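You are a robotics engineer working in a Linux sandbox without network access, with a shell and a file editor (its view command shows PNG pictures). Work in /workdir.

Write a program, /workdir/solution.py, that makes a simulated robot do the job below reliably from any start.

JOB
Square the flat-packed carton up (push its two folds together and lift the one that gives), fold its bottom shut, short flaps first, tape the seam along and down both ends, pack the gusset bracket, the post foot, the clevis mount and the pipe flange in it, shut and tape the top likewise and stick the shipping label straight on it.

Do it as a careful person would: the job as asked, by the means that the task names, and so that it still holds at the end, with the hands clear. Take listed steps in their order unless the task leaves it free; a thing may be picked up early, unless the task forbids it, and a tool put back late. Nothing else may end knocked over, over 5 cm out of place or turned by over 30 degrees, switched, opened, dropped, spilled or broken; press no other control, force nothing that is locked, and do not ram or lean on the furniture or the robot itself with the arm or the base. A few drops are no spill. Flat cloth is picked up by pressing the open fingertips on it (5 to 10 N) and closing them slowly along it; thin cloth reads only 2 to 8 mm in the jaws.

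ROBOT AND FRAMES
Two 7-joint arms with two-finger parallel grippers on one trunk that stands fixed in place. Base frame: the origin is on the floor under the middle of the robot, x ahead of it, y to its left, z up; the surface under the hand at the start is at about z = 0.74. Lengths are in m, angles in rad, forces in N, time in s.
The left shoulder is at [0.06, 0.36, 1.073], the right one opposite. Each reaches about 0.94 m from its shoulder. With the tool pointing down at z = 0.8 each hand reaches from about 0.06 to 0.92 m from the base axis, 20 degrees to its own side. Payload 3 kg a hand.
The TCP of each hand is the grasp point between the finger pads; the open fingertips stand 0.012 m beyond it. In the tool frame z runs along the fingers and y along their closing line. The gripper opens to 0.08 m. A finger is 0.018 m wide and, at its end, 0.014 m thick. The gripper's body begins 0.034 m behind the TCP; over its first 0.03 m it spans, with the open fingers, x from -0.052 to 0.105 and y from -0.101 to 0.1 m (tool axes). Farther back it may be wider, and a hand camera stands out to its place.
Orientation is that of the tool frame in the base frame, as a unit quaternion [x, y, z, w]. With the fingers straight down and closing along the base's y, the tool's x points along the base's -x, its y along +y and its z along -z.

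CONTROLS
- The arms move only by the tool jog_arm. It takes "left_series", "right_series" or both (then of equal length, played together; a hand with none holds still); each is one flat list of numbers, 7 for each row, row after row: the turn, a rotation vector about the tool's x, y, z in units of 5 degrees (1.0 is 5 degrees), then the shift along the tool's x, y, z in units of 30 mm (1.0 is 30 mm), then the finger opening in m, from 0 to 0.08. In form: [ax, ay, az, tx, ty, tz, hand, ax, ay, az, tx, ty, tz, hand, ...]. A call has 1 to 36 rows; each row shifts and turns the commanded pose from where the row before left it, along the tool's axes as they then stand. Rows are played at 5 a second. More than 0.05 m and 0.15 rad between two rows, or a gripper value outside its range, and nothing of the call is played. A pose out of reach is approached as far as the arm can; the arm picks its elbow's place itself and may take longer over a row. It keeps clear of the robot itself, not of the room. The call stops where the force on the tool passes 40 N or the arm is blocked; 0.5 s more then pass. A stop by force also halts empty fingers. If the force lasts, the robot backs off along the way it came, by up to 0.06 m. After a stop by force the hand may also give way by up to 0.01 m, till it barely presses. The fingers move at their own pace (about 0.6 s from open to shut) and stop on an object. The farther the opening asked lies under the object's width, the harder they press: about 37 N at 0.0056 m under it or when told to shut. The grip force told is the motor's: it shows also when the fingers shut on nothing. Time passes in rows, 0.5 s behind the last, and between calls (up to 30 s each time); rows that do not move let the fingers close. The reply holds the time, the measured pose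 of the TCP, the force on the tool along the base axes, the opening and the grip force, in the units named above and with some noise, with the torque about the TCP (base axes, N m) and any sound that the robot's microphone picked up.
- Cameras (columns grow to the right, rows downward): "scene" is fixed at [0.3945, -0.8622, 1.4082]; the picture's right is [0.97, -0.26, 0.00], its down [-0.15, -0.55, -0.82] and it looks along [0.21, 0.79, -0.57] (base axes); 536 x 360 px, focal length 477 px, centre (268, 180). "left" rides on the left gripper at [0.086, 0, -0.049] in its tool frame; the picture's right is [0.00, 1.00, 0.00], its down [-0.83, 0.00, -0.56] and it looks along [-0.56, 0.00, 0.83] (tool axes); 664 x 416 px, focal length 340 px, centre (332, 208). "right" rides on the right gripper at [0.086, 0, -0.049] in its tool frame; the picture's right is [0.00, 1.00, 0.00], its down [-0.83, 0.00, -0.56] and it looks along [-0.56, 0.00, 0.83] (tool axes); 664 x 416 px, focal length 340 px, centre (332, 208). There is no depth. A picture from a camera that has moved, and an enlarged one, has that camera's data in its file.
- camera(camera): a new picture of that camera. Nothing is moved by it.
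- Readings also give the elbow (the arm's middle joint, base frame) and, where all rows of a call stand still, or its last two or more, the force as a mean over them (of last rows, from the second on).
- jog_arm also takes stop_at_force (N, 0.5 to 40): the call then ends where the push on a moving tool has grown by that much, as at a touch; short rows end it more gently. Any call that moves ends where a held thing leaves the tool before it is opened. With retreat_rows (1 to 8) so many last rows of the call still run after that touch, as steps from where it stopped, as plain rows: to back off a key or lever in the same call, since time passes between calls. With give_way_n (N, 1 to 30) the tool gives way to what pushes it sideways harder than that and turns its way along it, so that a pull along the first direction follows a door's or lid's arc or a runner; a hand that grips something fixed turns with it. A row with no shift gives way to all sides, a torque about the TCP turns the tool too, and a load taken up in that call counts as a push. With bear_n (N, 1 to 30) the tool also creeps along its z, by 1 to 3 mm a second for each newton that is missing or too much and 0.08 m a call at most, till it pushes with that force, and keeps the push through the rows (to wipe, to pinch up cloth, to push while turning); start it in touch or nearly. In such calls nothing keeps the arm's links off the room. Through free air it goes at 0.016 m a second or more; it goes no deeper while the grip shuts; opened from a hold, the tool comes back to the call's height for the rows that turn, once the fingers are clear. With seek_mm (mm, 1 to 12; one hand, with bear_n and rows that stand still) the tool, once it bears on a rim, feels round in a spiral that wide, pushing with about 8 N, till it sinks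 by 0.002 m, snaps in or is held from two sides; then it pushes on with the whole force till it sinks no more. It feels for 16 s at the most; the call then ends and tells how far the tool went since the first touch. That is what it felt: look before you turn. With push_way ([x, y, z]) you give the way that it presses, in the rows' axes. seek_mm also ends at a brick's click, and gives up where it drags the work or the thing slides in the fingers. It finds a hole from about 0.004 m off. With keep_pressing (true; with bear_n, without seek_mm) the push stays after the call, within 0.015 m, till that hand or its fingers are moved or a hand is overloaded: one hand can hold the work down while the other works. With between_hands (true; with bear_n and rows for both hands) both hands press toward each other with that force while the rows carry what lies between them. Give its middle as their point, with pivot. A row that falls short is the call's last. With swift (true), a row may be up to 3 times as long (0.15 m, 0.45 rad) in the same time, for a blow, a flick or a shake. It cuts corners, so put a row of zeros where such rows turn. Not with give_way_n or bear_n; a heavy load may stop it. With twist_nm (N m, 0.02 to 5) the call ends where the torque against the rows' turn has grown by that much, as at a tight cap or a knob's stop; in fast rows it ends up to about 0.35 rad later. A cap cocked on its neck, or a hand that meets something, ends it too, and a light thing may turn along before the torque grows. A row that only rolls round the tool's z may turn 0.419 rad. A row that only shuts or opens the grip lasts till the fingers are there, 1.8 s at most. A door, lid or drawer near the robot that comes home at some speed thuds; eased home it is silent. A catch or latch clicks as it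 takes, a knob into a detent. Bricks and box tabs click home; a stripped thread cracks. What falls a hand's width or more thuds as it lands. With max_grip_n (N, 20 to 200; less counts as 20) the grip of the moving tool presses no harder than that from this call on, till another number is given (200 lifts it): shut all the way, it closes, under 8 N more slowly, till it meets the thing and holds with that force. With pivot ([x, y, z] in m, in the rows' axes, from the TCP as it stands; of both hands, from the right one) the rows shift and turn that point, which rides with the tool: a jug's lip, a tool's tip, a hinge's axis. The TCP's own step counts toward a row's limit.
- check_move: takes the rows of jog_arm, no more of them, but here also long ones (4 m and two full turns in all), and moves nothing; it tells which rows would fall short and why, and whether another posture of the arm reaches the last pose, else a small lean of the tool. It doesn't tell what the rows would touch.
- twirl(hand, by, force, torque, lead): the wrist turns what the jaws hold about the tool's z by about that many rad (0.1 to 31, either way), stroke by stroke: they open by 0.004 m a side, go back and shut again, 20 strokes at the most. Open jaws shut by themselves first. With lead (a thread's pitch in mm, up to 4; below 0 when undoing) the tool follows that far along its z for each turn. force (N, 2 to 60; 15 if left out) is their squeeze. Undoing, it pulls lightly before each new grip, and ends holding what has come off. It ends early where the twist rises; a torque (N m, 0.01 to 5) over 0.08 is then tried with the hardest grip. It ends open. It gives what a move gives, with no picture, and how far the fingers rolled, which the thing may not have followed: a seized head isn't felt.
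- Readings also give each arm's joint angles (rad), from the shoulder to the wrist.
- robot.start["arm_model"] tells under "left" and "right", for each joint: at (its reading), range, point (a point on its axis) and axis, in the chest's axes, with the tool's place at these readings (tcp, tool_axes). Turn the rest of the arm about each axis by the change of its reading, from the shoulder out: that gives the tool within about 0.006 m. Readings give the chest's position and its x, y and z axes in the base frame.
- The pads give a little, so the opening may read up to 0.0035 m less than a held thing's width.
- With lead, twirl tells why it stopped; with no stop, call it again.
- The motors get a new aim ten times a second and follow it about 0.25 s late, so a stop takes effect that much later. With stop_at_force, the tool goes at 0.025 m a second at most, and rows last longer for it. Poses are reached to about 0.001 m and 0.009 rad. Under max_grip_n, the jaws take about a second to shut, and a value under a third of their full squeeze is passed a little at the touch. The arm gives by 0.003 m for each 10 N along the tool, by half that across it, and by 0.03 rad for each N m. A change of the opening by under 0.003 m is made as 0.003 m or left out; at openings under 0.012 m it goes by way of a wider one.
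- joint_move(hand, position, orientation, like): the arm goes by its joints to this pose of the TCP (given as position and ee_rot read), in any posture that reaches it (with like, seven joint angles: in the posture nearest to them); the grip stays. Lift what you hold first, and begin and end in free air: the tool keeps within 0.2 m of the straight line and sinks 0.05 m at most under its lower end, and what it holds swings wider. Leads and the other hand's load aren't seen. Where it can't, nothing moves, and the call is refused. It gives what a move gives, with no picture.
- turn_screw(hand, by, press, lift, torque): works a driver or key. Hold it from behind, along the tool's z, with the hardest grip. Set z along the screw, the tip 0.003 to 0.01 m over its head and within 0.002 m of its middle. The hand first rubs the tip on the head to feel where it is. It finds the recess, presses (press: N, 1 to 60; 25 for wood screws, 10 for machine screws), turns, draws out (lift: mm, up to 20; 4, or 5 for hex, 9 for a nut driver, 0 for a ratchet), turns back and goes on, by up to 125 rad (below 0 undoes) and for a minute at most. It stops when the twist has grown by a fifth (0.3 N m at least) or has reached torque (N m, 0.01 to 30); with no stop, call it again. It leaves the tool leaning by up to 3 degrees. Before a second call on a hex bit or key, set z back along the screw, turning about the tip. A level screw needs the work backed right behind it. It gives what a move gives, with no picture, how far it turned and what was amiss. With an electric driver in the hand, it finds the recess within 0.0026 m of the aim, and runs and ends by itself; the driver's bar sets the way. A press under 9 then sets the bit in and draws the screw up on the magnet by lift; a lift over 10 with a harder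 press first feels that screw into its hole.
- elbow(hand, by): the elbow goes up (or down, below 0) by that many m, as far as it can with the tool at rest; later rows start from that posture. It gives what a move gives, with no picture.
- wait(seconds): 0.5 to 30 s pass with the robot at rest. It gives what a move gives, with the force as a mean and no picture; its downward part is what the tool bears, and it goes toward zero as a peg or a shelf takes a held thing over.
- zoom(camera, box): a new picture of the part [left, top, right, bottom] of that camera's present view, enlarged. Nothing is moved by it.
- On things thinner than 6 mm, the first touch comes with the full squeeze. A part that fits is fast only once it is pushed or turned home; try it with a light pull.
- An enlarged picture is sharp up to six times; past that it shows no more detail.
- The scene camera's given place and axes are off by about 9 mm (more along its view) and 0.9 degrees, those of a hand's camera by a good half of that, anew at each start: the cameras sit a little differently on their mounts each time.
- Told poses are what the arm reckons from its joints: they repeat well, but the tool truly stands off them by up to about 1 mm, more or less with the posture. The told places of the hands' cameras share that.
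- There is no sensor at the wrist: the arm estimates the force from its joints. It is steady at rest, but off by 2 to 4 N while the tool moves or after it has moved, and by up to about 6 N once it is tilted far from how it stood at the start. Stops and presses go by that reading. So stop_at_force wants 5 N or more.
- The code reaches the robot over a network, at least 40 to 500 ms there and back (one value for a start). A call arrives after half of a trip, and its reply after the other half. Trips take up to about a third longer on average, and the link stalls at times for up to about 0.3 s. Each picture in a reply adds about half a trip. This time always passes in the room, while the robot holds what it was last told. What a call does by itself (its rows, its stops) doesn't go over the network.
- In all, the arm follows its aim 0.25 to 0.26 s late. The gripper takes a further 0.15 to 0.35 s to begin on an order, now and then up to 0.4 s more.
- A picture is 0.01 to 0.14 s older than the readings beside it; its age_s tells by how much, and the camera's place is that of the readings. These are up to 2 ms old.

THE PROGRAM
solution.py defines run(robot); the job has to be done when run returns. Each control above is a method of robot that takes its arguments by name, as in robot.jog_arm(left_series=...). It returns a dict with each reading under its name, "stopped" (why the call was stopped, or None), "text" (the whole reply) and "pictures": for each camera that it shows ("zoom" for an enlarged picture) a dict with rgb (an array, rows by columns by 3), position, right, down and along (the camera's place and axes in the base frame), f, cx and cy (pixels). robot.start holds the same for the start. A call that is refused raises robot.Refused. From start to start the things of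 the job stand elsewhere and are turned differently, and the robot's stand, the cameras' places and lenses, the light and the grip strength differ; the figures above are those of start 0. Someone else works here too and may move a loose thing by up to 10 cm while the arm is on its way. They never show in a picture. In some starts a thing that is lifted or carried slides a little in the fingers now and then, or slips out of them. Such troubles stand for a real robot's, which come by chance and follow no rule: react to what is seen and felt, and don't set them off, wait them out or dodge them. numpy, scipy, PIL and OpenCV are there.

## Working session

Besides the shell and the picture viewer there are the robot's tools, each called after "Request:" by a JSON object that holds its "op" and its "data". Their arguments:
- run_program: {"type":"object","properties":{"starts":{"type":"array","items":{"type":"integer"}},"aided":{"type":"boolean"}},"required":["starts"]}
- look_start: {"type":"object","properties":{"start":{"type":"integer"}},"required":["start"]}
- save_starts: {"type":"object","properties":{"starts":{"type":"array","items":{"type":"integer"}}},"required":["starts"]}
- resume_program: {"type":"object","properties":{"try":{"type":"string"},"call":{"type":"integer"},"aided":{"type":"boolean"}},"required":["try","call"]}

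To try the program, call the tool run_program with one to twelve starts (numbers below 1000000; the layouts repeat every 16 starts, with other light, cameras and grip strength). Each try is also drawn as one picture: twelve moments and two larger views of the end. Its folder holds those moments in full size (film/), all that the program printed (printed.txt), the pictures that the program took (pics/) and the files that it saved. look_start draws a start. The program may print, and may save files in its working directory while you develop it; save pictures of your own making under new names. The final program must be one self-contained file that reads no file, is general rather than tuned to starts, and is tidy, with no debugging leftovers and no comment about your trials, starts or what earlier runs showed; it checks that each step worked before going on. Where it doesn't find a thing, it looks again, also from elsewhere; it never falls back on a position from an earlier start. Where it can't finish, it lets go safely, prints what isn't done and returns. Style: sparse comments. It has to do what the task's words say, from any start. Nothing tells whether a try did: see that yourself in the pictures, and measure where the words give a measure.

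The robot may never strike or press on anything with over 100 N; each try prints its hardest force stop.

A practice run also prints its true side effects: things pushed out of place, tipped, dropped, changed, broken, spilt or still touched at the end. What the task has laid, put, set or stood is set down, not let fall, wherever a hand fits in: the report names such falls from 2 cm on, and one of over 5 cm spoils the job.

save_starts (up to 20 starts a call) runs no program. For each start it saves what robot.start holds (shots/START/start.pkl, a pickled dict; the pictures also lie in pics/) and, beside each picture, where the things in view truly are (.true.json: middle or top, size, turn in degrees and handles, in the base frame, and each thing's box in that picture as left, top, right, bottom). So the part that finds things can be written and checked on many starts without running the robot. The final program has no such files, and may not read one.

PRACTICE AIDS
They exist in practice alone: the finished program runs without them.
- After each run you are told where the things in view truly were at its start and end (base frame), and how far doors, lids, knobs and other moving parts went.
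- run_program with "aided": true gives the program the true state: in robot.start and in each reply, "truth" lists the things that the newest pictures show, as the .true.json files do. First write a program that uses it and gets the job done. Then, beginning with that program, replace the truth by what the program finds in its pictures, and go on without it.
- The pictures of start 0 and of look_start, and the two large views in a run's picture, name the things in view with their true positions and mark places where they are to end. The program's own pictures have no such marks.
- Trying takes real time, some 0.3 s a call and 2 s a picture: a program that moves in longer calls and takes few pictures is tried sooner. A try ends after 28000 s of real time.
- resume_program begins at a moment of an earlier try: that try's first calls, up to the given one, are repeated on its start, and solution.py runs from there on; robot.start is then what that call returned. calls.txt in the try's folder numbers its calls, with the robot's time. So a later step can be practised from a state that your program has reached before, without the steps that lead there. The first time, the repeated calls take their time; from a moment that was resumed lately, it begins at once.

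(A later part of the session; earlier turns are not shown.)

Request:
{"op": "run_program", "data": {"starts": [10,2,14,5], "aided": true}}

```text
start 10: the program ran to its end; ended at 144 s after 91 calls; force stops 0; side effects: none; picture: runs/049_start10/film.png
truly, at the start (base frame, m): flat-packed carton middle [0.64, -0.175, 0.742], turned -90.0 degrees; gusset bracket middle [0.517, 0.029, 0.759], turned -105.0 degrees; flat-packed carton inside top [0.595, -0.175, 0.818], turned -90.0 degrees; post foot middle [0.511, 0.21, 0.759], turned -106.0 degrees; clevis mount middle [0.642, 0.018, 0.759], turned -134.0 degrees; pipe flange middle [0.655, 0.166, 0.758], turned 30.0 degrees; shipping label middle [0.75, 0.06, 0.815], turned -90.0 degrees; flat-packed carton back wall middle [0.64, -0.325, 0.751], turned to 178.0 degrees (shut 90.0, open 0.0); flat-packed carton back bottom flap middle [0.551, -0.325, 0.751], turned to 0.0 degrees (shut 90.0, open 0.0); flat-packed carton back top flap middle [0.729, -0.325, 0.751], turned to 0.0 degrees (shut 90.0, open 0.0); flat-packed carton front bottom flap middle [0.551, -0.175, 0.742], turned to 0.0 degrees (shut 90.0, open 0.0); flat-packed carton left wall middle [0.64, -0.145, 0.748], turned to 2.0 degrees (shut 90.0, open 0.0); flat-packed carton left bottom flap middle [0.555, -0.145, 0.748], turned to 0.0 degrees (shut 90.0, open 0.0); small crate middle [0.71, 0.33, 0.777], turned 1.0 degrees; flat-packed carton front top flap middle [0.729, -0.175, 0.742], turned to 0.0 degrees (shut 90.0, open 0.0); red tape gun middle [0.664, -0.573, 0.769], turned 5.0 degrees
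truly, at the end (base frame, m): flat-packed carton middle [0.64, -0.175, 0.742], turned -90.0 degrees; gusset bracket middle [0.517, 0.029, 0.759], turned -105.0 degrees; flat-packed carton inside top [0.595, -0.175, 0.818], turned -90.0 degrees; clevis mount middle [0.642, 0.018, 0.759], turned -134.0 degrees; pipe flange middle [0.655, 0.166, 0.758], turned 30.0 degrees; shipping label middle [0.75, 0.06, 0.815], turned -90.0 degrees; flat-packed carton back bottom flap middle [0.551, -0.325, 0.751], turned to 0.0 degrees (shut 90.0, open 0.0); flat-packed carton right bottom flap middle [0.555, -0.355, 0.744], turned to -0.0 degrees (shut 90.0, open 0.0); flat-packed carton back wall middle [0.64, -0.325, 0.751], turned to 178.0 degrees (shut 90.0, open 0.0); flat-packed carton right wall middle [0.64, -0.355, 0.744], turned to 2.0 degrees (shut 90.0, open 0.0); flat-packed carton left bottom flap middle [0.555, -0.145, 0.748], turned to 0.0 degrees (shut 90.0, open 0.0); flat-packed carton back top flap middle [0.729, -0.325, 0.751], turned to 0.0 degrees (shut 90.0, open 0.0); red tape gun middle [0.664, -0.573, 0.769], turned 5.0 degrees; label feeder middle [0.776, 0.06, 0.777], turned -90.0 degrees; flat-packed carton left wall middle [0.64, -0.145, 0.748], turned to 2.0 degrees (shut 90.0, open 0.0); flat-packed carton front bottom flap middle [0.551, -0.175, 0.742], turned to 0.0 degrees (shut 90.0, open 0.0)
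truly, parts that move: flat-packed carton back wall turns from 90 (shut) to 0 (open) degrees: 178 at the start, 178 to 178 on the way, 178 at the end; flat-packed carton back bottom flap turns from 90 (shut) to 0 (open) degrees: 0 at the start, 0 to 0 on the way, 0 at the end; flat-packed carton back top flap turns from 90 (shut) to 0 (open) degrees: 0 at the start, 0 to 0 on the way, 0 at the end; flat-packed carton front bottom flap turns from 90 (shut) to 0 (open) degrees: 0 at the start, 0 to 0 on the way, 0 at the end; flat-packed carton left wall turns from 90 (shut) to 0 (open) degrees: 2 at the start, 2 to 2 on the way, 2 at the end; flat-packed carton left bottom flap turns from 90 (shut) to 0 (open) degrees: 0 at the start, 0 to 0 on the way, 0 at the end; flat-packed carton front top flap turns from 90 (shut) to 0 (open) degrees: 0 at the start, 0 to 0 on the way, 0 at the end; flat-packed carton left top flap turns from 90 (shut) to 0 (open) degrees: 0 at the start, 0 to 0 on the way, 0 at the end
Trying again: the gusset bracket is not where it was
Trying again: the gusset bracket is not where it was
Trying again: the gusset bracket is not where it was
Trying again: the gusset bracket is not where it was
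Stopped the gusset bracket is not where it was

start 2: the program ran to its end; ended at 399 s after 226 calls; force stops 1, the hardest at 47 N; side effects: none; picture: runs/049_start2/film.png
truly, at the start (base frame, m): flat-packed carton middle [0.728, -0.143, 0.742], turned -98.0 degrees; gusset bracket middle [0.659, 0.039, 0.759], turned -94.0 degrees; flat-packed carton inside top [0.684, -0.137, 0.818], turned -98.0 degrees; post foot middle [0.636, 0.136, 0.759], turned -84.0 degrees; clevis mount middle [0.77, 0.068, 0.759], turned 177.0 degrees; pipe flange middle [0.744, 0.152, 0.758], turned -90.0 degrees; shipping label middle [0.881, 0.11, 0.815], turned -74.0 degrees; flat-packed carton back bottom flap middle [0.618, -0.279, 0.751], turned to 0.0 degrees (shut 90.0, open 0.0); flat-packed carton right bottom flap middle [0.617, -0.309, 0.744], turned to -0.0 degrees (shut 90.0, open 0.0); flat-packed carton front bottom flap middle [0.64, -0.13, 0.742], turned to 0.0 degrees (shut 90.0, open 0.0); flat-packed carton left bottom flap middle [0.648, -0.101, 0.748], turned to 0.0 degrees (shut 90.0, open 0.0); flat-packed carton back wall middle [0.706, -0.292, 0.751], turned to 178.0 degrees (shut 90.0, open 0.0); flat-packed carton left wall middle [0.732, -0.113, 0.748], turned to 2.0 degrees (shut 90.0, open 0.0); small crate middle [0.81, 0.38, 0.777], turned 1.0 degrees; flat-packed carton back top flap middle [0.794, -0.304, 0.751], turned to 0.0 degrees (shut 90.0, open 0.0); flat-packed carton front top flap middle [0.816, -0.156, 0.742], turned to 0.0 degrees (shut 90.0, open 0.0)
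truly, at the end (base frame, m): flat-packed carton middle [0.613, -0.234, 0.866], turned -17.0 degrees; gusset bracket middle [0.661, 0.225, 0.759], turned 0.0 degrees; flat-packed carton inside top [0.635, -0.16, 0.911], turned -17.0 degrees; post foot middle [0.636, 0.136, 0.759], turned -84.0 degrees; clevis mount middle [0.77, 0.068, 0.759], turned 177.0 degrees; pipe flange middle [0.744, 0.152, 0.758], turned -90.0 degrees; shipping label middle [0.881, 0.11, 0.815], turned -74.0 degrees; flat-packed carton back bottom flap middle [0.654, -0.115, 0.943], turned to 46.8 degrees (shut 90.0, open 0.0); flat-packed carton left bottom flap middle [0.571, -0.143, 0.914], turned to 88.6 degrees (shut 90.0, open 0.0); flat-packed carton back wall middle [0.662, -0.088, 0.866], turned to 92.4 degrees (shut 90.0, open 0.0); flat-packed carton left wall middle [0.535, -0.13, 0.866], turned to 87.6 degrees (shut 90.0, open 0.0); flat-packed carton front bottom flap middle [0.62, -0.208, 0.944], turned to 45.8 degrees (shut 90.0, open 0.0); red tape gun middle [0.813, -0.531, 0.769], turned -5.0 degrees; flat-packed carton right bottom flap middle [0.704, -0.179, 0.914], turned to 88.6 degrees (shut 90.0, open 0.0); flat-packed carton back top flap middle [0.662, -0.089, 0.778], turned to 0.7 degrees (shut 90.0, open 0.0); flat-packed carton left top flap middle [0.535, -0.13, 0.782], turned to -1.1 degrees (shut 90.0, open 0.0)
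truly, parts that move: flat-packed carton back bottom flap turns from 90 (shut) to 0 (open) degrees: 0 at the start, -105.6 to 90 on the way, 46.8 at the end; flat-packed carton right bottom flap turns from 90 (shut) to 0 (open) degrees: -0 at the start, -9.9 to 120 on the way, 88.6 at the end; flat-packed carton front bottom flap turns from 90 (shut) to 0 (open) degrees: 0 at the start, -107.8 to 90 on the way, 45.8 at the end; flat-packed carton left bottom flap turns from 90 (shut) to 0 (open) degrees: 0 at the start, -9.8 to 119.1 on the way, 88.6 at the end; flat-packed carton back wall turns from 90 (shut) to 0 (open) degrees: 178 at the start, 48 to 178 on the way, 92.4 at the end; flat-packed carton left wall turns from 90 (shut) to 0 (open) degrees: 2 at the start, 2 to 132 on the way, 87.6 at the end; flat-packed carton back top flap turns from 90 (shut) to 0 (open) degrees: 0 at the start, -0.1 to 2.2 on the way, 0.7 at the end; flat-packed carton front top flap turns from 90 (shut) to 0 (open) degrees: 0 at the start, -0.5 to 1.9 on the way, 1.4 at the end
Trying again: stopped in row 18 (right hand): the force on the tool passed its limit at 47 N (the readings are from after the stop); the commanded pose is now the measured one
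Stopped out of reach, approached as far as the arm can: row 2 (row 2: the arm is stretched; short by 0.005 m and 0.0 rad)

start 14: the program ran to its end; ended at 446 s after 238 calls; force stops 0; side effects: ship gun is still touched; picture: runs/049_start14/film.png
truly, at the start (base frame, m): flat-packed carton middle [0.54, -0.125, 0.742], turned -90.0 degrees; gusset bracket middle [0.389, 0.055, 0.759], turned 108.0 degrees; flat-packed carton inside top [0.495, -0.125, 0.818], turned -90.0 degrees; post foot middle [0.435, 0.19, 0.759], turned -96.0 degrees; clevis mount middle [0.52, 0.044, 0.759], turned -106.0 degrees; pipe flange middle [0.547, 0.165, 0.758], turned 87.0 degrees; shipping label middle [0.65, 0.11, 0.815], turned -90.0 degrees; flat-packed carton back wall middle [0.54, -0.275, 0.751], turned to 178.0 degrees (shut 90.0, open 0.0); flat-packed carton right wall middle [0.54, -0.305, 0.744], turned to 2.0 degrees (shut 90.0, open 0.0); flat-packed carton back bottom flap middle [0.451, -0.275, 0.751], turned to 0.0 degrees (shut 90.0, open 0.0); flat-packed carton back top flap middle [0.629, -0.275, 0.751], turned to 0.0 degrees (shut 90.0, open 0.0); label feeder middle [0.676, 0.11, 0.777], turned -90.0 degrees; flat-packed carton right bottom flap middle [0.455, -0.305, 0.744], turned to -0.0 degrees (shut 90.0, open 0.0); flat-packed carton left wall middle [0.54, -0.095, 0.748], turned to 2.0 degrees (shut 90.0, open 0.0); flat-packed carton front bottom flap middle [0.451, -0.125, 0.742], turned to 0.0 degrees (shut 90.0, open 0.0); flat-packed carton front top flap middle [0.629, -0.125, 0.742], turned to 0.0 degrees (shut 90.0, open 0.0)
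truly, at the end (base frame, m): flat-packed carton middle [0.524, -0.198, 0.866], turned -47.0 degrees; gusset bracket middle [0.395, 0.061, 0.759], turned 90.0 degrees; post foot middle [0.435, 0.19, 0.759], turned -96.0 degrees; clevis mount middle [0.514, 0.075, 0.759], turned 0.0 degrees; pipe flange middle [0.547, 0.165, 0.758], turned 87.0 degrees; shipping label middle [0.65, 0.11, 0.815], turned -90.0 degrees; red tape gun middle [0.604, -0.284, 1.159], turned 63.0 degrees; flat-packed carton back bottom flap middle [0.62, -0.116, 0.943], turned to 46.4 degrees (shut 90.0, open 0.0); flat-packed carton left bottom flap middle [0.534, -0.098, 0.915], turned to 87.4 degrees (shut 90.0, open 0.0); flat-packed carton left wall middle [0.509, -0.07, 0.866], turned to 87.8 degrees (shut 90.0, open 0.0); flat-packed carton back wall middle [0.64, -0.097, 0.866], turned to 92.2 degrees (shut 90.0, open 0.0); flat-packed carton front bottom flap middle [0.533, -0.189, 0.953], turned to 19.5 degrees (shut 90.0, open 0.0); flat-packed carton right bottom flap middle [0.63, -0.197, 0.914], turned to 88.5 degrees (shut 90.0, open 0.0); label feeder middle [0.676, 0.11, 0.777], turned -90.0 degrees; flat-packed carton left top flap middle [0.508, -0.069, 0.782], turned to -1.2 degrees (shut 90.0, open 0.0); flat-packed carton back top flap middle [0.639, -0.097, 0.778], turned to 0.8 degrees (shut 90.0, open 0.0)
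truly, parts that move: flat-packed carton back wall turns from 90 (shut) to 0 (open) degrees: 178 at the start, 47.3 to 178 on the way, 92.2 at the end; flat-packed carton right wall turns from 90 (shut) to 0 (open) degrees: 2 at the start, 2 to 132.7 on the way, 87.4 at the end; flat-packed carton back bottom flap turns from 90 (shut) to 0 (open) degrees: 0 at the start, -106.4 to 90.3 on the way, 46.4 at the end; flat-packed carton back top flap turns from 90 (shut) to 0 (open) degrees: 0 at the start, -0.4 to 1.9 on the way, 0.8 at the end; flat-packed carton right bottom flap turns from 90 (shut) to 0 (open) degrees: -0 at the start, -10.3 to 121.1 on the way, 88.5 at the end; flat-packed carton left wall turns from 90 (shut) to 0 (open) degrees: 2 at the start, 2 to 132.7 on the way, 87.8 at the end; flat-packed carton front bottom flap turns from 90 (shut) to 0 (open) degrees: 0 at the start, -108.4 to 90.3 on the way, 19.5 at the end; flat-packed carton front top flap turns from 90 (shut) to 0 (open) degrees: 0 at the start, 0 to 1.9 on the way, 1.7 at the end
Stopped out of reach, approached as far as the arm can: row 2 (row 2: joint 5, 6 at its end (1 is at the shoulder); short by 0.004 m and 0.017 rad)
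Traceback (most recent call last):
  File "solution.py", line 1475, in run
    job.hands.withdraw()
    ~~~~~~~~~~~~~~~~~~^^
  File "solution.py", line 670, in withdraw
    self.go(**ways)
    ~~~~~~~^^^^^^^^
  File "solution.py", line 612, in go
    return self.play(rows, options)
           ~~~~~~~~~^^^^^^^^^^^^^^^
  File "solution.py", line 632, in play
    raise Trouble(hitch[0] if hitch else self.reply['stopped'])
<run_path>.Trouble: out of reach, approached as far as the arm can: row 2 (row 2: joint 5, 6 at its end (1 is at the shoulder); short by 0.031 m and 0.017 rad)

start 5: the program ran to its end; ended at 758 s after 390 calls; force stops 1, the hardest at 41 N; side effects: none; picture: runs/049_start5/film.png
truly, at the start (base frame, m): flat-packed carton middle [0.608, -0.165, 0.742], turned -91.0 degrees; gusset bracket middle [0.487, 0.012, 0.759], turned 154.0 degrees; flat-packed carton inside top [0.563, -0.164, 0.818], turned -91.0 degrees; post foot middle [0.556, 0.195, 0.759], turned -58.0 degrees; clevis mount middle [0.679, 0.214, 0.759], turned -8.0 degrees; pipe flange middle [0.575, 0.102, 0.758], turned -161.0 degrees; shipping label middle [0.7, 0.11, 0.815], turned -90.0 degrees; flat-packed carton left wall middle [0.608, -0.134, 0.748], turned to 2.0 degrees (shut 90.0, open 0.0); flat-packed carton left top flap middle [0.693, -0.135, 0.748], turned to 0.0 degrees (shut 90.0, open 0.0); flat-packed carton front top flap middle [0.697, -0.166, 0.742], turned to 0.0 degrees (shut 90.0, open 0.0); small crate middle [0.66, 0.38, 0.777], turned 1.0 degrees; flat-packed carton left bottom flap middle [0.523, -0.134, 0.748], turned to 0.0 degrees (shut 90.0, open 0.0); flat-packed carton back wall middle [0.606, -0.314, 0.751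], turned to 178.0 degrees (shut 90.0, open 0.0); flat-packed carton front bottom flap middle [0.519, -0.164, 0.742], turned to 0.0 degrees (shut 90.0, open 0.0); flat-packed carton back top flap middle [0.695, -0.315, 0.751], turned to 0.0 degrees (shut 90.0, open 0.0); label feeder middle [0.726, 0.11, 0.777], turned -90.0 degrees
truly, at the end (base frame, m): flat-packed carton middle [0.548, -0.246, 0.792], turned 152.0 degrees; gusset bracket middle [0.479, 0.06, 0.759], turned 47.0 degrees; flat-packed carton inside top [0.584, -0.178, 0.748], turned 152.0 degrees; post foot middle [0.555, -0.118, 0.766], turned -28.0 degrees; clevis mount middle [0.509, 0.135, 0.759], turned 0.0 degrees; pipe flange middle [0.575, 0.102, 0.758], turned -161.0 degrees; shipping label middle [0.7, 0.108, 0.815], turned -89.0 degrees; small crate middle [0.66, 0.38, 0.777], turned 1.0 degrees; flat-packed carton front top flap middle [0.531, -0.277, 0.857], turned to -67.8 degrees (shut 90.0, open 0.0); label feeder middle [0.726, 0.108, 0.777], turned -89.0 degrees; red tape gun middle [0.614, -0.523, 0.769], turned 5.0 degrees; flat-packed carton back top flap middle [0.631, -0.075, 0.856], turned to -69.4 degrees (shut 90.0, open 0.0); flat-packed carton left top flap middle [0.708, -0.242, 0.852], turned to -70.2 degrees (shut 90.0, open 0.0); flat-packed carton right top flap middle [0.455, -0.111, 0.854], turned to -67.6 degrees (shut 90.0, open 0.0); flat-packed carton left wall middle [0.676, -0.226, 0.792], turned to 87.4 degrees (shut 90.0, open 0.0); flat-packed carton back wall middle [0.614, -0.107, 0.792], turned to 92.6 degrees (shut 90.0, open 0.0)
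truly, parts that move: flat-packed carton left wall turns from 90 (shut) to 0 (open) degrees: 2 at the start, 2 to 131.3 on the way, 87.4 at the end; flat-packed carton left top flap turns from 90 (shut) to 0 (open) degrees: 0 at the start, -137 to 0 on the way, -70.2 at the end; flat-packed carton front top flap turns from 90 (shut) to 0 (open) degrees: 0 at the start, -133.1 to 1.7 on the way, -67.8 at the end; flat-packed carton left bottom flap turns from 90 (shut) to 0 (open) degrees: 0 at the start, -9.7 to 119.2 on the way, 89.8 at the end; flat-packed carton back wall turns from 90 (shut) to 0 (open) degrees: 178 at the start, 48.7 to 178 on the way, 92.6 at the end; flat-packed carton front bottom flap turns from 90 (shut) to 0 (open) degrees: 0 at the start, -108.8 to 90.3 on the way, 90.1 at the end; flat-packed carton back top flap turns from 90 (shut) to 0 (open) degrees: 0 at the start, -135.3 to 4.7 on the way, -69.4 at the end; flat-packed carton back bottom flap turns from 90 (shut) to 0 (open) degrees: 0 at the start, -105.5 to 90.3 on the way, 90 at the end
Trying again: the clevis mount is not gripped
Trying again: stopped in row 18 (left hand): the force on the tool passed its limit at 41 N (the readings are from after the stop); the commanded pose is now the measured one
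Trying again: there is no room to grip the gusset bracket
Trying again: there is no room to grip the gusset bracket
Trying again: there is no room to grip the gusset bracket
Trying again: there is no room to grip the gusset bracket
Stopped there is no room to grip the gusset bracket
```

```bash
cd /workdir && wc -l src/*.py && cat src/10_base.py src/20_vision.py
```

```text
   75 src/10_base.py
  227 src/20_vision.py
  133 src/25_things.py
   68 src/28_box.py
  192 src/30_robot.py
  705 src/40_job.py
 1400 total
"""Squares up a flat-packed carton, tapes its bottom, packs four parts, tapes its top and labels it."""
import itertools
import re

import cv2
import numpy as np
from scipy.spatial.transform import Rotation

X, Y, Z = np.eye(3)
HANDS = ('left', 'right')
SIDE = {'left': 1, 'right': -1}
TABLE = .74


class Trouble(Exception):
    """A step did not come out as it should."""


# ---------------------------------------------------------------- geometry (angles in degrees)

def vec(*values):
    return np.array(values, float)


def unit(v):
    return np.asarray(v, float) / np.linalg.norm(v)


def sin(angle):
    return np.sin(np.radians(angle))


def cos(angle):
    return np.cos(np.radians(angle))


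def heading(v):
    return np.degrees(np.arctan2(v[1], v[0]))


def wrap(angle, period=360):
    return (angle + period / 2) % period - period / 2


def rot(axis, angle):
    k = np.cross(np.eye(3), axis)
    return np.eye(3) + sin(angle) * k + (1 - cos(angle)) * k @ k


def frame(z, y):
    z = unit(z)
    y = unit(y - z * np.dot(y, z))
    return np.column_stack([np.cross(y, z), y, z])


def down(yaw=0):
    """Fingers straight down; at yaw 0 they close along y and the camera is on the robot's side."""
    return rot(Z, yaw) @ np.diag([-1., 1, -1])


def at_height(p, z):
    return vec(p[0], p[1], z)


def block(xs, ys, zs):
    return np.array(list(itertools.product(xs, ys, zs)), float)


def cylinder(x, y, radius, zs):
    return np.array([(x + radius * cos(a), y + radius * sin(a), z) for a in range(0, 360, 15) for z in zs])


def placed(solids, x, y, yaw):
    turn = rot(Z, yaw).T
    return [solid @ turn + (x, y, TABLE) for solid in solids]


# ---------------------------------------------------------------- pictures and outline fitting

class Camera:
    """What is learned about a camera: its mounting error and its colour of the bare table."""

    def __init__(self):
        self.mount = np.zeros(6)
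        self.tint = None


class Picture:
    def __init__(self, shot, camera):
        self.camera = camera
        self.rgb = shot['rgb']
        self.focal, self.centre = shot['f'], vec(shot['cx'], shot['cy']) - .5
        self.told = vec(*shot['position']), np.column_stack([shot['right'], shot['down'], shot['along']])
        log = np.log(cv2.GaussianBlur(self.rgb.astype('f4'), (0, 0), .8) + 6)
        warm, red = log[..., 0] - log[..., 2], log[..., 0] - log[..., 1]
        if camera.tint is None:
            camera.tint = self.table_tint(warm, red, log[..., 1])
        self.light, self.warm, self.red = log[..., 1], warm - camera.tint[0], red - camera.tint[1]

    def table_tint(self, warm, red, light):
        """The commonest colour among the light, slightly warm pixels."""
        pale = (light > np.percentile(light, 60)) & (warm > -.15) & (warm < .45)
        count, bins = np.histogram(warm[pale], np.arange(-.15, .46, .01))
        table = pale & (abs(warm - bins[np.convolve(count, [1, 2, 3, 2, 1], 'same').argmax()] - .005) < .03)
        return float(np.median(warm[table])), float(np.median(red[table]))

    def pose(self):
        (position, axes), mount = self.told, self.camera.mount
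        return position + axes @ mount[:3], axes @ Rotation.from_rotvec(mount[3:]).as_matrix()

    def project(self, points):
        position, axes = self.pose()
        local = (points - position) @ axes
        return self.centre + self.focal * local[..., :2] / np.maximum(local[..., 2:], .01)

    def on_level(self, pixels, z):
        position, axes = self.pose()
        flat = (np.asarray(pixels, float) - self.centre) / self.focal
        rays = flat @ axes[:, :2].T + axes[:, 2]
        return position + rays * (z - position[2]) / np.minimum(rays[..., 2:], -1e-3)

    def shows(self, pixels, margin=3):
        height, width = self.light.shape
        u, v = pixels[..., 0], pixels[..., 1]
        aside, below = np.moveaxis((pixels - self.centre) / self.focal, -1, 0)
        fingers = (below > .27) & (abs(aside) > .3) & (abs(aside) < .9)
        return (u > margin) & (u < width - margin) & (v > margin) & (v < height - margin) & ~fingers

    def sample(self, image, pixels):
        grid = np.atleast_2d(np.moveaxis(pixels, -1, 0)[0]).shape
        where = np.ascontiguousarray(pixels.reshape(*grid, 2), 'f4')
        values = cv2.remap(image, where, None, cv2.INTER_LINEAR, borderMode=cv2.BORDER_REPLICATE)
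        return values.reshape(pixels.shape[:-1])

    def card(self):
        return ramp(self.warm, 0, .4) * ramp(self.red, .55, .4)

    def metal(self):
        return np.maximum(ramp(self.warm, 0, -.12) * ramp(self.warm, -.7, -.5), self.glare())

    def glare(self):
        return ramp(self.rgb.min(axis=2).astype('f4'), 240, 252)

    def scarlet(self):
        return ramp(self.red - .55 * self.warm, .05, .3) * ramp(self.red, .2, .5)

    def blue(self):
        return ramp(self.warm, -.6, -.9)

    def bare(self):
        return ramp(abs(self.warm), .13, .04)

    def paper(self):
        usual = np.median(self.light[abs(self.warm) < .04])
        return np.maximum(ramp(self.warm, 0, -.07) * ramp(np.exp(self.light - usual), .5, 1.3), self.glare())


def ramp(values, zero, one):
    return np.clip((values - zero) / (one - zero), 0, 1)


def outline(picture, solids, spacing=4):
    """Points on the joint silhouette of convex solids: vertex pairs, shares between them, outward normals."""
    pixels = picture.project(np.vstack(solids))
    starts = np.cumsum([0] + [len(solid) for solid in solids])
    hulls = [a + cv2.convexHull(pixels[a:b].astype('f4'), returnPoints=False)[:, 0] for a, b in zip(starts, starts[1:])]
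    first, second = np.concatenate(hulls), np.concatenate([np.roll(hull, -1) for hull in hulls])
    sides = pixels[second] - pixels[first]
    lengths = np.linalg.norm(sides, axis=1) + 1e-9
    normals = np.column_stack([sides[:, 1], -sides[:, 0]]) / lengths[:, None]
    counts = np.diff(np.round(np.r_[0, np.cumsum(np.minimum(lengths, 900))] / spacing)).astype(int)
    side = np.repeat(np.arange(len(first)), counts)
    share = np.concatenate([(np.arange(n) + .5) / max(n, 1) for n in counts])
    points = pixels[first[side]] + sides[side] * share[:, None]
    beyond = (points + .02 * normals[side]) @ normals.T - np.sum(pixels[first] * normals, axis=1)
    cover = np.maximum.reduceat(beyond, np.cumsum([0] + [len(hull) for hull in hulls[:-1]]), axis=1)
    keep = (cover > 0).all(axis=1) & picture.shows(points)
    return first[side[keep]], second[side[keep]], share[keep, None], normals[side[keep]]


def find_edges(picture, image, points, normals, reach):
    """Along each normal, how far off the image steps down, and by how much."""
    steps = np.arange(-reach - 3, reach + 3.1, .5)
    profile = picture.sample(image, points[:, None] + normals[:, None] * steps[:, None])
    kernel = np.float32([[1, 1, 1, 1, .8, .5, 0, -.5, -.8, -1, -1, -1, -1]]) / 5.3
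    drop = cv2.filter2D(profile, -1, kernel)
    best = 6 + (drop * np.exp(-.3 * (steps / reach) ** 2))[:, 6:-6].argmax(axis=1)
    before, peak, after = (drop[np.arange(len(best)), best + k] for k in (-1, 0, 1))
    fine = np.clip((after - before) / np.maximum(4 * peak - 2 * before - 2 * after, 1e-6), -.5, .5)
    return steps[best] + .5 * fine, peak


def fit(shape, guess, spread, pictures, colour, reaches=(12, 8, 5, 3, 3), cameras=()):
    """Fits shape(*values) to the outlines in the pictures, and with it the mounts of the given cameras.

    Gives the values and the share of the outline that was found where they put it."""
    size = len(guess)
    prior = np.concatenate([guess] + [np.zeros(6) for _ in cameras])
    spread = np.concatenate([spread] + [[.004] * 3 + [.007] * 3 for _ in cameras])
    values = np.concatenate([guess] + [camera.mount for camera in cameras]).astype(float)
    images = [colour(picture) for picture in pictures]
    free = np.flatnonzero(spread)

    def positions(values, marks):
        for k, camera in enumerate(cameras):
            camera.mount = values[size + 6 * k:size + 6 * k + 6]
        corners = np.vstack(shape(*values[:size]))
        return [picture.project(corners[a] + (corners[b] - corners[a]) * share)
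                for picture, (a, b, share, _) in zip(pictures, marks)]

    def across(values, marks):
        return np.concatenate([np.sum(p * mark[3], axis=1) for p, mark in zip(positions(values, marks), marks)])

    found = 0.
    for reach in reaches:
        marks = [outline(picture, shape(*values[:size])) for picture in pictures]
        edges = [find_edges(picture, image, points, mark[3], reach) for picture, image, points, mark
                 in zip(pictures, images, positions(values, marks), marks) if len(points)]
        if not edges:
            return values[:size], 0.
        miss, strength = np.hstack(edges)
        now = across(values, marks)
        slopes = np.column_stack([across(values + np.eye(len(values))[k] * spread[k] / 100, marks) - now
                                  for k in free]) * 100
        change = np.zeros(len(free))
        for scale in (reach / 2, reach / 3, reach / 4, reach / 4):
            weight = ramp(strength, .15, .5) / (1 + ((miss - slopes @ change) / scale) ** 2) ** 2 / scale ** 2 / 4
            weighted = slopes.T * weight
            change = np.linalg.solve(weighted @ slopes + np.eye(len(free)),
                                     weighted @ miss - (values - prior)[free] / spread[free])
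        values[free] += change * spread[free]
        found = np.mean((strength > .25) & (abs(miss - slopes @ change) < 1.5))
        positions(values, marks)
    corners = np.vstack(shape(*values[:size]))
    return values[:size], found * max(picture.shows(picture.project(corners)).mean() for picture in pictures)


def rough_fit(shape, guess, spans, pictures, colour):
    """Varies one value after another within its span until the shape covers the colour best."""
    images = [cv2.resize(colour(picture) - .5, None, fx=.5, fy=.5, interpolation=cv2.INTER_AREA) for picture in pictures]

    def cover(values):
        total, solids = 0., shape(*values)
        for picture, image in zip(pictures, images):
            mask = np.zeros(image.shape, 'u1')
            for solid in solids:
                cv2.fillConvexPoly(mask, cv2.convexHull((picture.project(solid) * 4).astype('i4')), 1, shift=3)
            total += image[mask > 0].sum()
        return total - 25 * np.sum(abs(values - guess)[free] / np.array(spans)[free])

    values, free = np.array(guess, float), np.flatnonzero(spans)
    for scale in (1, .6, .3, .15):
        for k in free:
            values = max((values + np.eye(len(values))[k] * spans[k] * scale * n for n in np.linspace(-1, 1, 9)), key=cover)
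    return values


CELL = .003
MAP = np.stack(np.meshgrid(np.arange(.2, 1.1, CELL), np.arange(-.9, .6, CELL), indexing='ij'), -1)


def cell(points):
    index = np.round((points[..., :2] - MAP[0, 0]) / CELL).astype(int)
    return np.clip(index[..., 0], 0, MAP.shape[0] - 1), np.clip(index[..., 1], 0, MAP.shape[1] - 1)


def from_above(pictures, colour, z):
    """The pictures' colour laid on the level z; NaN where a picture doesn't show it."""
    layers = []
    for picture in pictures:
        pixels = picture.project(np.dstack([MAP, np.full(MAP.shape[:2], z)]))
        layers.append(np.ma.masked_where(~picture.shows(pixels), picture.sample(colour(picture), pixels)))
    return np.ma.array(layers)


def stencil(solids, origin, shape):
    mask = np.zeros(shape, 'u1')
    for solid in solids:
        corners = np.round((solid[:, 1::-1] - origin[::-1]) / CELL * 8).astype('i4')
        cv2.fillConvexPoly(mask, cv2.convexHull(corners), 1, shift=3)
    return mask


def search(pictures, colour, solids, z, yaws, count):
    """The likeliest places (x, y, yaw) of a flat outline on the level z."""
    view = from_above(pictures, colour, z).mean(axis=0).filled(0).astype('f4')
    radius = int(max(np.linalg.norm(solid[:, :2], axis=1).max() for solid in solids) / CELL)
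    rim = 3 + radius // 20
    half, brush = radius + rim + 2, np.ones((2 * rim + 1,) * 2)
    scores = []
    for yaw in yaws:
        mask = stencil(placed(solids, 0, 0, yaw), -vec(half, half) * CELL, (2 * half + 1,) * 2)
        inner, outer = mask - cv2.erode(mask, brush), cv2.dilate(mask, brush) - mask
        scores.append(cv2.filter2D(view, -1, inner / inner.sum() - outer / outer.sum()))
    best, places = np.max(scores, axis=0), []
    for _ in range(count):
        spot = np.unravel_index(best.argmax(), best.shape)
        if best[spot] < .25:
            break
        places.append(vec(*MAP[spot], yaws[np.argmax([score[spot] for score in scores])]))
        best[np.linalg.norm(MAP - MAP[spot], axis=2) < .04] = 0
    return places
```

```bash
cd /workdir && cat src/25_things.py src/28_box.py
```

```text
# ---------------------------------------------------------------- the things and how they are found

LONG, SHORT, BOARD, HALF_WALL, FLAP = .21, .15, .0036, .0505, .075
NEAR, FAR, FRONT, BACK = 180, 0, -90, 90
SIDES = (NEAR, FAR, FRONT, BACK)
STRAIGHT, SHUT = (0, 0, 0, 0), (90, 90, 90, 90)
CRATE_TOP = TABLE + .075


def carton_solids(corner, upper, lower):
    """Walls and flaps round the tube's middle; a flap's angle is 0 in line with its wall and 90 when shut."""
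    slant, solids = vec(cos(corner), sin(corner), 0), []
    walls = ((-LONG / 2 * X, -slant, SHORT), (LONG / 2 * X, slant, SHORT),
             (-SHORT / 2 * slant, X, LONG), (SHORT / 2 * slant, -X, LONG))
    for (middle, along, length), top, bottom in zip(walls, upper, lower):
        axes = np.array([along, np.cross(along, Z), Z])
        hinge = HALF_WALL - (BOARD if length == SHORT else 0)
        solids.append(block((-length / 2, length / 2), (0, BOARD), (-hinge, hinge)) @ axes + middle)
        flap = block((BOARD - length / 2, length / 2 - BOARD), (-BOARD / 2, BOARD / 2), (0, FLAP))
        for end, angle in ((1, top), (-1, bottom)):
            solids.append((flap @ rot(X, -angle) + (0, BOARD / 2, hinge)) * (1, 1, end) @ axes + middle)
    return solids


def lying_carton(x, y, yaw, corner=2.):
    """(x, y) is the left fold; yaw points from it to the right fold."""
    along = vec(cos(yaw), sin(yaw), 0)
    middle = vec(x, y, TABLE + BOARD + SHORT / 2 * sin(corner)) + along * (LONG + SHORT * cos(corner)) / 2
    return [solid @ np.array([along, Z, np.cross(along, Z)]) + middle
            for solid in carton_solids(corner, STRAIGHT, STRAIGHT)]


def plate(length, width, height):
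    x, y = length / 2, width / 2
    return np.vstack([block((-x, x), (.002 - y, y - .002), (0, height)), block((.002 - x, x - .002), (-y, y), (0, height))])


def lug(y):
    rim = [(.015 * cos(a), .023 + .015 * sin(a)) for a in range(0, 181, 30)] + [(.015, 0), (-.015, 0)]
    return np.array([(x, y + side, z) for x, z in rim for side in (-.002, .002)])


class Kind:
    """A sort of part: its solids, the turn after which it looks the same, its grip and its place in the carton.

    The hand's yaw is the part's plus `across`; `tilt` raises the hand's camera over the carton's rim."""

    def __init__(self, solids, period, grip, width, across, slot, tilt):
        self.solids, self.period, self.grip, self.width = solids, period, vec(*grip), width
        self.across, self.slot, self.tilt = across, slot, tilt
        self.radius = np.linalg.norm(solids[0][:, :2], axis=1).max()

    def grip_pose(self, place, turn, tilt, rise, play):
        return placed([self.grip], *place)[0] + rise * Z, down(place[2] + turn) @ rot(Y, tilt), self.width + play


PARTS = {
    'post foot': Kind([plate(.07, .05, .004), block((-.014, .014), (-.014, .014), (0, .038))],
                      180, (0, 0, .038), .028, 90, (-.042, .04), 15),
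    'gusset bracket': Kind([plate(.06, .048, .003), block((-.03, -.027), (-.024, .024), (0, .038)),
                            np.vstack([block((-.027, .02), (-.0015, .0015), [0]), (-.027, 0, .034)])],
                           360, (-.0285, 0, .038), .048, 0, (.042, -.008), 10),
    'clevis mount': Kind([plate(.064, .044, .004), lug(-.012), lug(.012)],
                         180, (0, 0, .035), .028, 0, (.042, .035), 15),
    'pipe flange': Kind([cylinder(0, 0, .027, (0, .004)), cylinder(0, 0, .0133, (0, .036))],
                        0, (0, 0, .036), .027, 0, (-.042, -.018), 0),
}
GUN_HANDLE = np.vstack([block((-.149, -.025), (-.0277, -.0063), (.016, .042)),
                        block((-.149, -.025), (-.0237, -.0103), (.012, .046)),
                        block((-.1515, -.0225), (-.0237, -.0103), (.016, .042))])
GUN_RED = [GUN_HANDLE, cylinder(.0366, .0103, .0367, (.052, .053))]
GUN = [GUN_HANDLE, cylinder(.0366, .0103, .054, (0, .058)), block((-.045, .04), (-.035, .03), (0, .01)),
       np.vstack([cylinder(.141, -.05, .012, (0, .058)), block([.05], (-.045, .04), (0, .058))])]
GUN_GRIP, GUN_NOSE = vec(-.06, -.017, .029), vec(.145, -.055, .029)
LABEL = [block((-.057, .057), (-.038, .038), (.0748, .075))]
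FEEDER = [block((-.033, .085), (-.06, .06), (0, .075))] + LABEL


def refit(solids, place, pictures, colour, reaches=(10, 6, 4, 3, 3), turns=True):
    return fit(lambda *pose: placed(solids, *pose), place, (.02, .02, 20 * turns), pictures, colour, reaches)


def best_of(results, least):
    """The best fit's values, or None where none is good enough."""
    values, found = max(results, key=lambda result: result[1], default=(None, 0))
    return values if found >= least else None


def find_flat_carton(pictures, least=.7):
    sheet = [block((0, LONG + SHORT), (-.125, .125), [0])]
    places = search(pictures, Picture.card, sheet, TABLE + .008, range(-177, 0, 3), 1)
    return best_of([fit(lying_carton, place, (.02, .02, 5), pictures, Picture.card) for place in places], least)


def find_gun(pictures):
    places = search(pictures, Picture.scarlet, GUN_RED, TABLE + .048, range(-180, 180, 4), 2)
    return best_of([refit(GUN_RED, place, pictures, Picture.scarlet) for place in places], .6)


def find_label(pictures):
    places = search(pictures, Picture.paper, LABEL, TABLE + .075, range(-90, 90, 5), 4)
    return best_of([refit(LABEL, place, pictures, Picture.paper) for place in places], .65)


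def find_parts(pictures, names, on_table):
    """Where the named parts stand; every metal patch on the table is tried as each of them."""
    tried = []
    for x, y, _ in search(pictures, Picture.metal, [cylinder(0, 0, .031, [0])], TABLE + .006, [0], 12):
        for name in names if on_table(x, y) else ():
            kind = PARTS[name]
            rough = [refit(kind.solids, (x, y, yaw), pictures, Picture.metal, (12, 7, 4), kind.period > 0)
                     for yaw in range(0, kind.period or 1, 30)]
            tried.append((name, *refit(kind.solids, best_of(rough, 0), pictures, Picture.metal, (4, 3, 3), kind.period > 0)))
    found = {}
    for name, place, share in sorted(tried, key=lambda trial: -trial[2]):
        if share > .5 and name not in found and all(np.hypot(*(place - p)[:2]) > .035 for p in found.values()):
            found[name] = place
    return found


def find_edge(pictures):
    """The x of the table's front edge."""
    bare = from_above(pictures, Picture.bare, TABLE).min(axis=0).filled(0)[:, abs(MAP[0, :, 1] + .15) < .5]
    share = bare.mean(axis=1)
    return MAP[4 + np.argmax(share[5:] - share[:-5]) - 1, 0, 0]


def find_crates(pictures):
    """The cells of the map that are blue both at the crates' foot and at their rim."""
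    foot, rim = (from_above(pictures, Picture.blue, z).min(axis=0).filled(1) > .4 for z in (TABLE, CRATE_TOP))
    return cv2.dilate(cv2.erode((foot & rim).astype('u1'), np.ones((3, 3))), np.ones((7, 7))) > 0


# ---------------------------------------------------------------- the standing carton and the room round it

PAD = vec(0, 0, .003)
FINGERTIP = vec(0, 0, .012)


class Box:
    """The opened carton. It stands bottom up (0), on its end (1) or upright (2), by the quarter turns made."""

    def __init__(self, turns, x, y, yaw, corner=90., *flaps):
        self.turns, self.centre, self.yaw, self.corner = turns, vec(x, y, 0), yaw, corner
        self.flaps = dict(zip(SIDES, flaps or STRAIGHT))
        self.middle = TABLE + (FLAP + HALF_WALL, LONG / 2 + BOARD, HALF_WALL + BOARD / 2)[turns]
        self.rim = self.middle + HALF_WALL + .0008

    def values(self):
        return vec(*self.centre[:2], self.yaw, self.corner, *self.flaps.values())

    def having(self, angle, *sides):
        box = Box(self.turns, *self.values())
        box.flaps.update(dict.fromkeys(sides, angle))
        return box

    def solids(self):
        axes = rot(Z, self.yaw) @ rot(Y, -90 * (self.turns == 1))
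        solids = carton_solids(self.corner, self.flaps.values(), SHUT if self.turns else STRAIGHT)
        return [solid @ axes.T + at_height(self.centre, self.middle) for solid in solids]

    def at(self, along, across, above=0.):
        return self.centre + rot(Z, self.yaw) @ vec(along, across, self.rim + above)

    def on_flap(self, side, angle, out, gap=0., lean=20, opening=.06, along=0., face=1):
        """Both fingertips against a flap at this angle, `out` from its hinge, on its outer face (1) or inner (-1)."""
        turn = rot(Z, self.yaw + side + 180)
        half, lower = (LONG / 2, BOARD) if side in (NEAR, FAR) else (SHORT / 2, 0)
        point = vec(-half - BOARD / 2, along, self.rim - lower) + rot(Y, angle) @ vec(-face * (.012 + gap), 0, out)
        return by_tip(self.centre + turn @ point, turn @ rot(Y, -lean) @ down(), PAD, opening)


def under_flap(angle, lean, out):
    """How far from the hinge the fingertips must stay for the fingers to clear the edge of a spread flap."""
    wedge = -angle - lean
    return max(out, FLAP - (.012 * cos(wedge) - .0085) / sin(wedge)) if wedge > 3 else out


def relief(crates, solids):
    """The heights of everything on the table, a little widened."""
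    heights = np.where(crates, CRATE_TOP, TABLE)
    for solid in solids:
        heights = np.maximum(heights, stencil([solid], MAP[0, 0], heights.shape) * solid[:, 2].max())
    return cv2.dilate(heights, np.ones((3, 3)))


def hand_points(opening, margin=0.):
    """Points on the underside of a hand, in its tool frame."""
    across, both = np.linspace(-.1 - margin, .1 + margin, 21), vec(-1, 1)
    return np.vstack([block((-.022 - margin, 0, .022 + margin), across, [-.036]), block(both * (.033 + margin), across, [-.052]),
                      block([-.052 - margin], (-.017, 0, .017), [-.04]),
                      block((.06, .075, .09, .105 + margin), (-.022, 0, .022), [-.035]),
                      block((-.009, .009), np.outer(both, opening / 2 + vec(0, .007, .014 + margin)).ravel(), [.012]),
                      block((-.01, .01), both * (opening / 2 + .021 + margin), [-.02])])


def headroom(heights, pose, margin=.003):
    points = hand_points(pose[2], margin) @ pose[1].T + pose[0]
    return np.min(points[:, 2] - heights[cell(points)])
```

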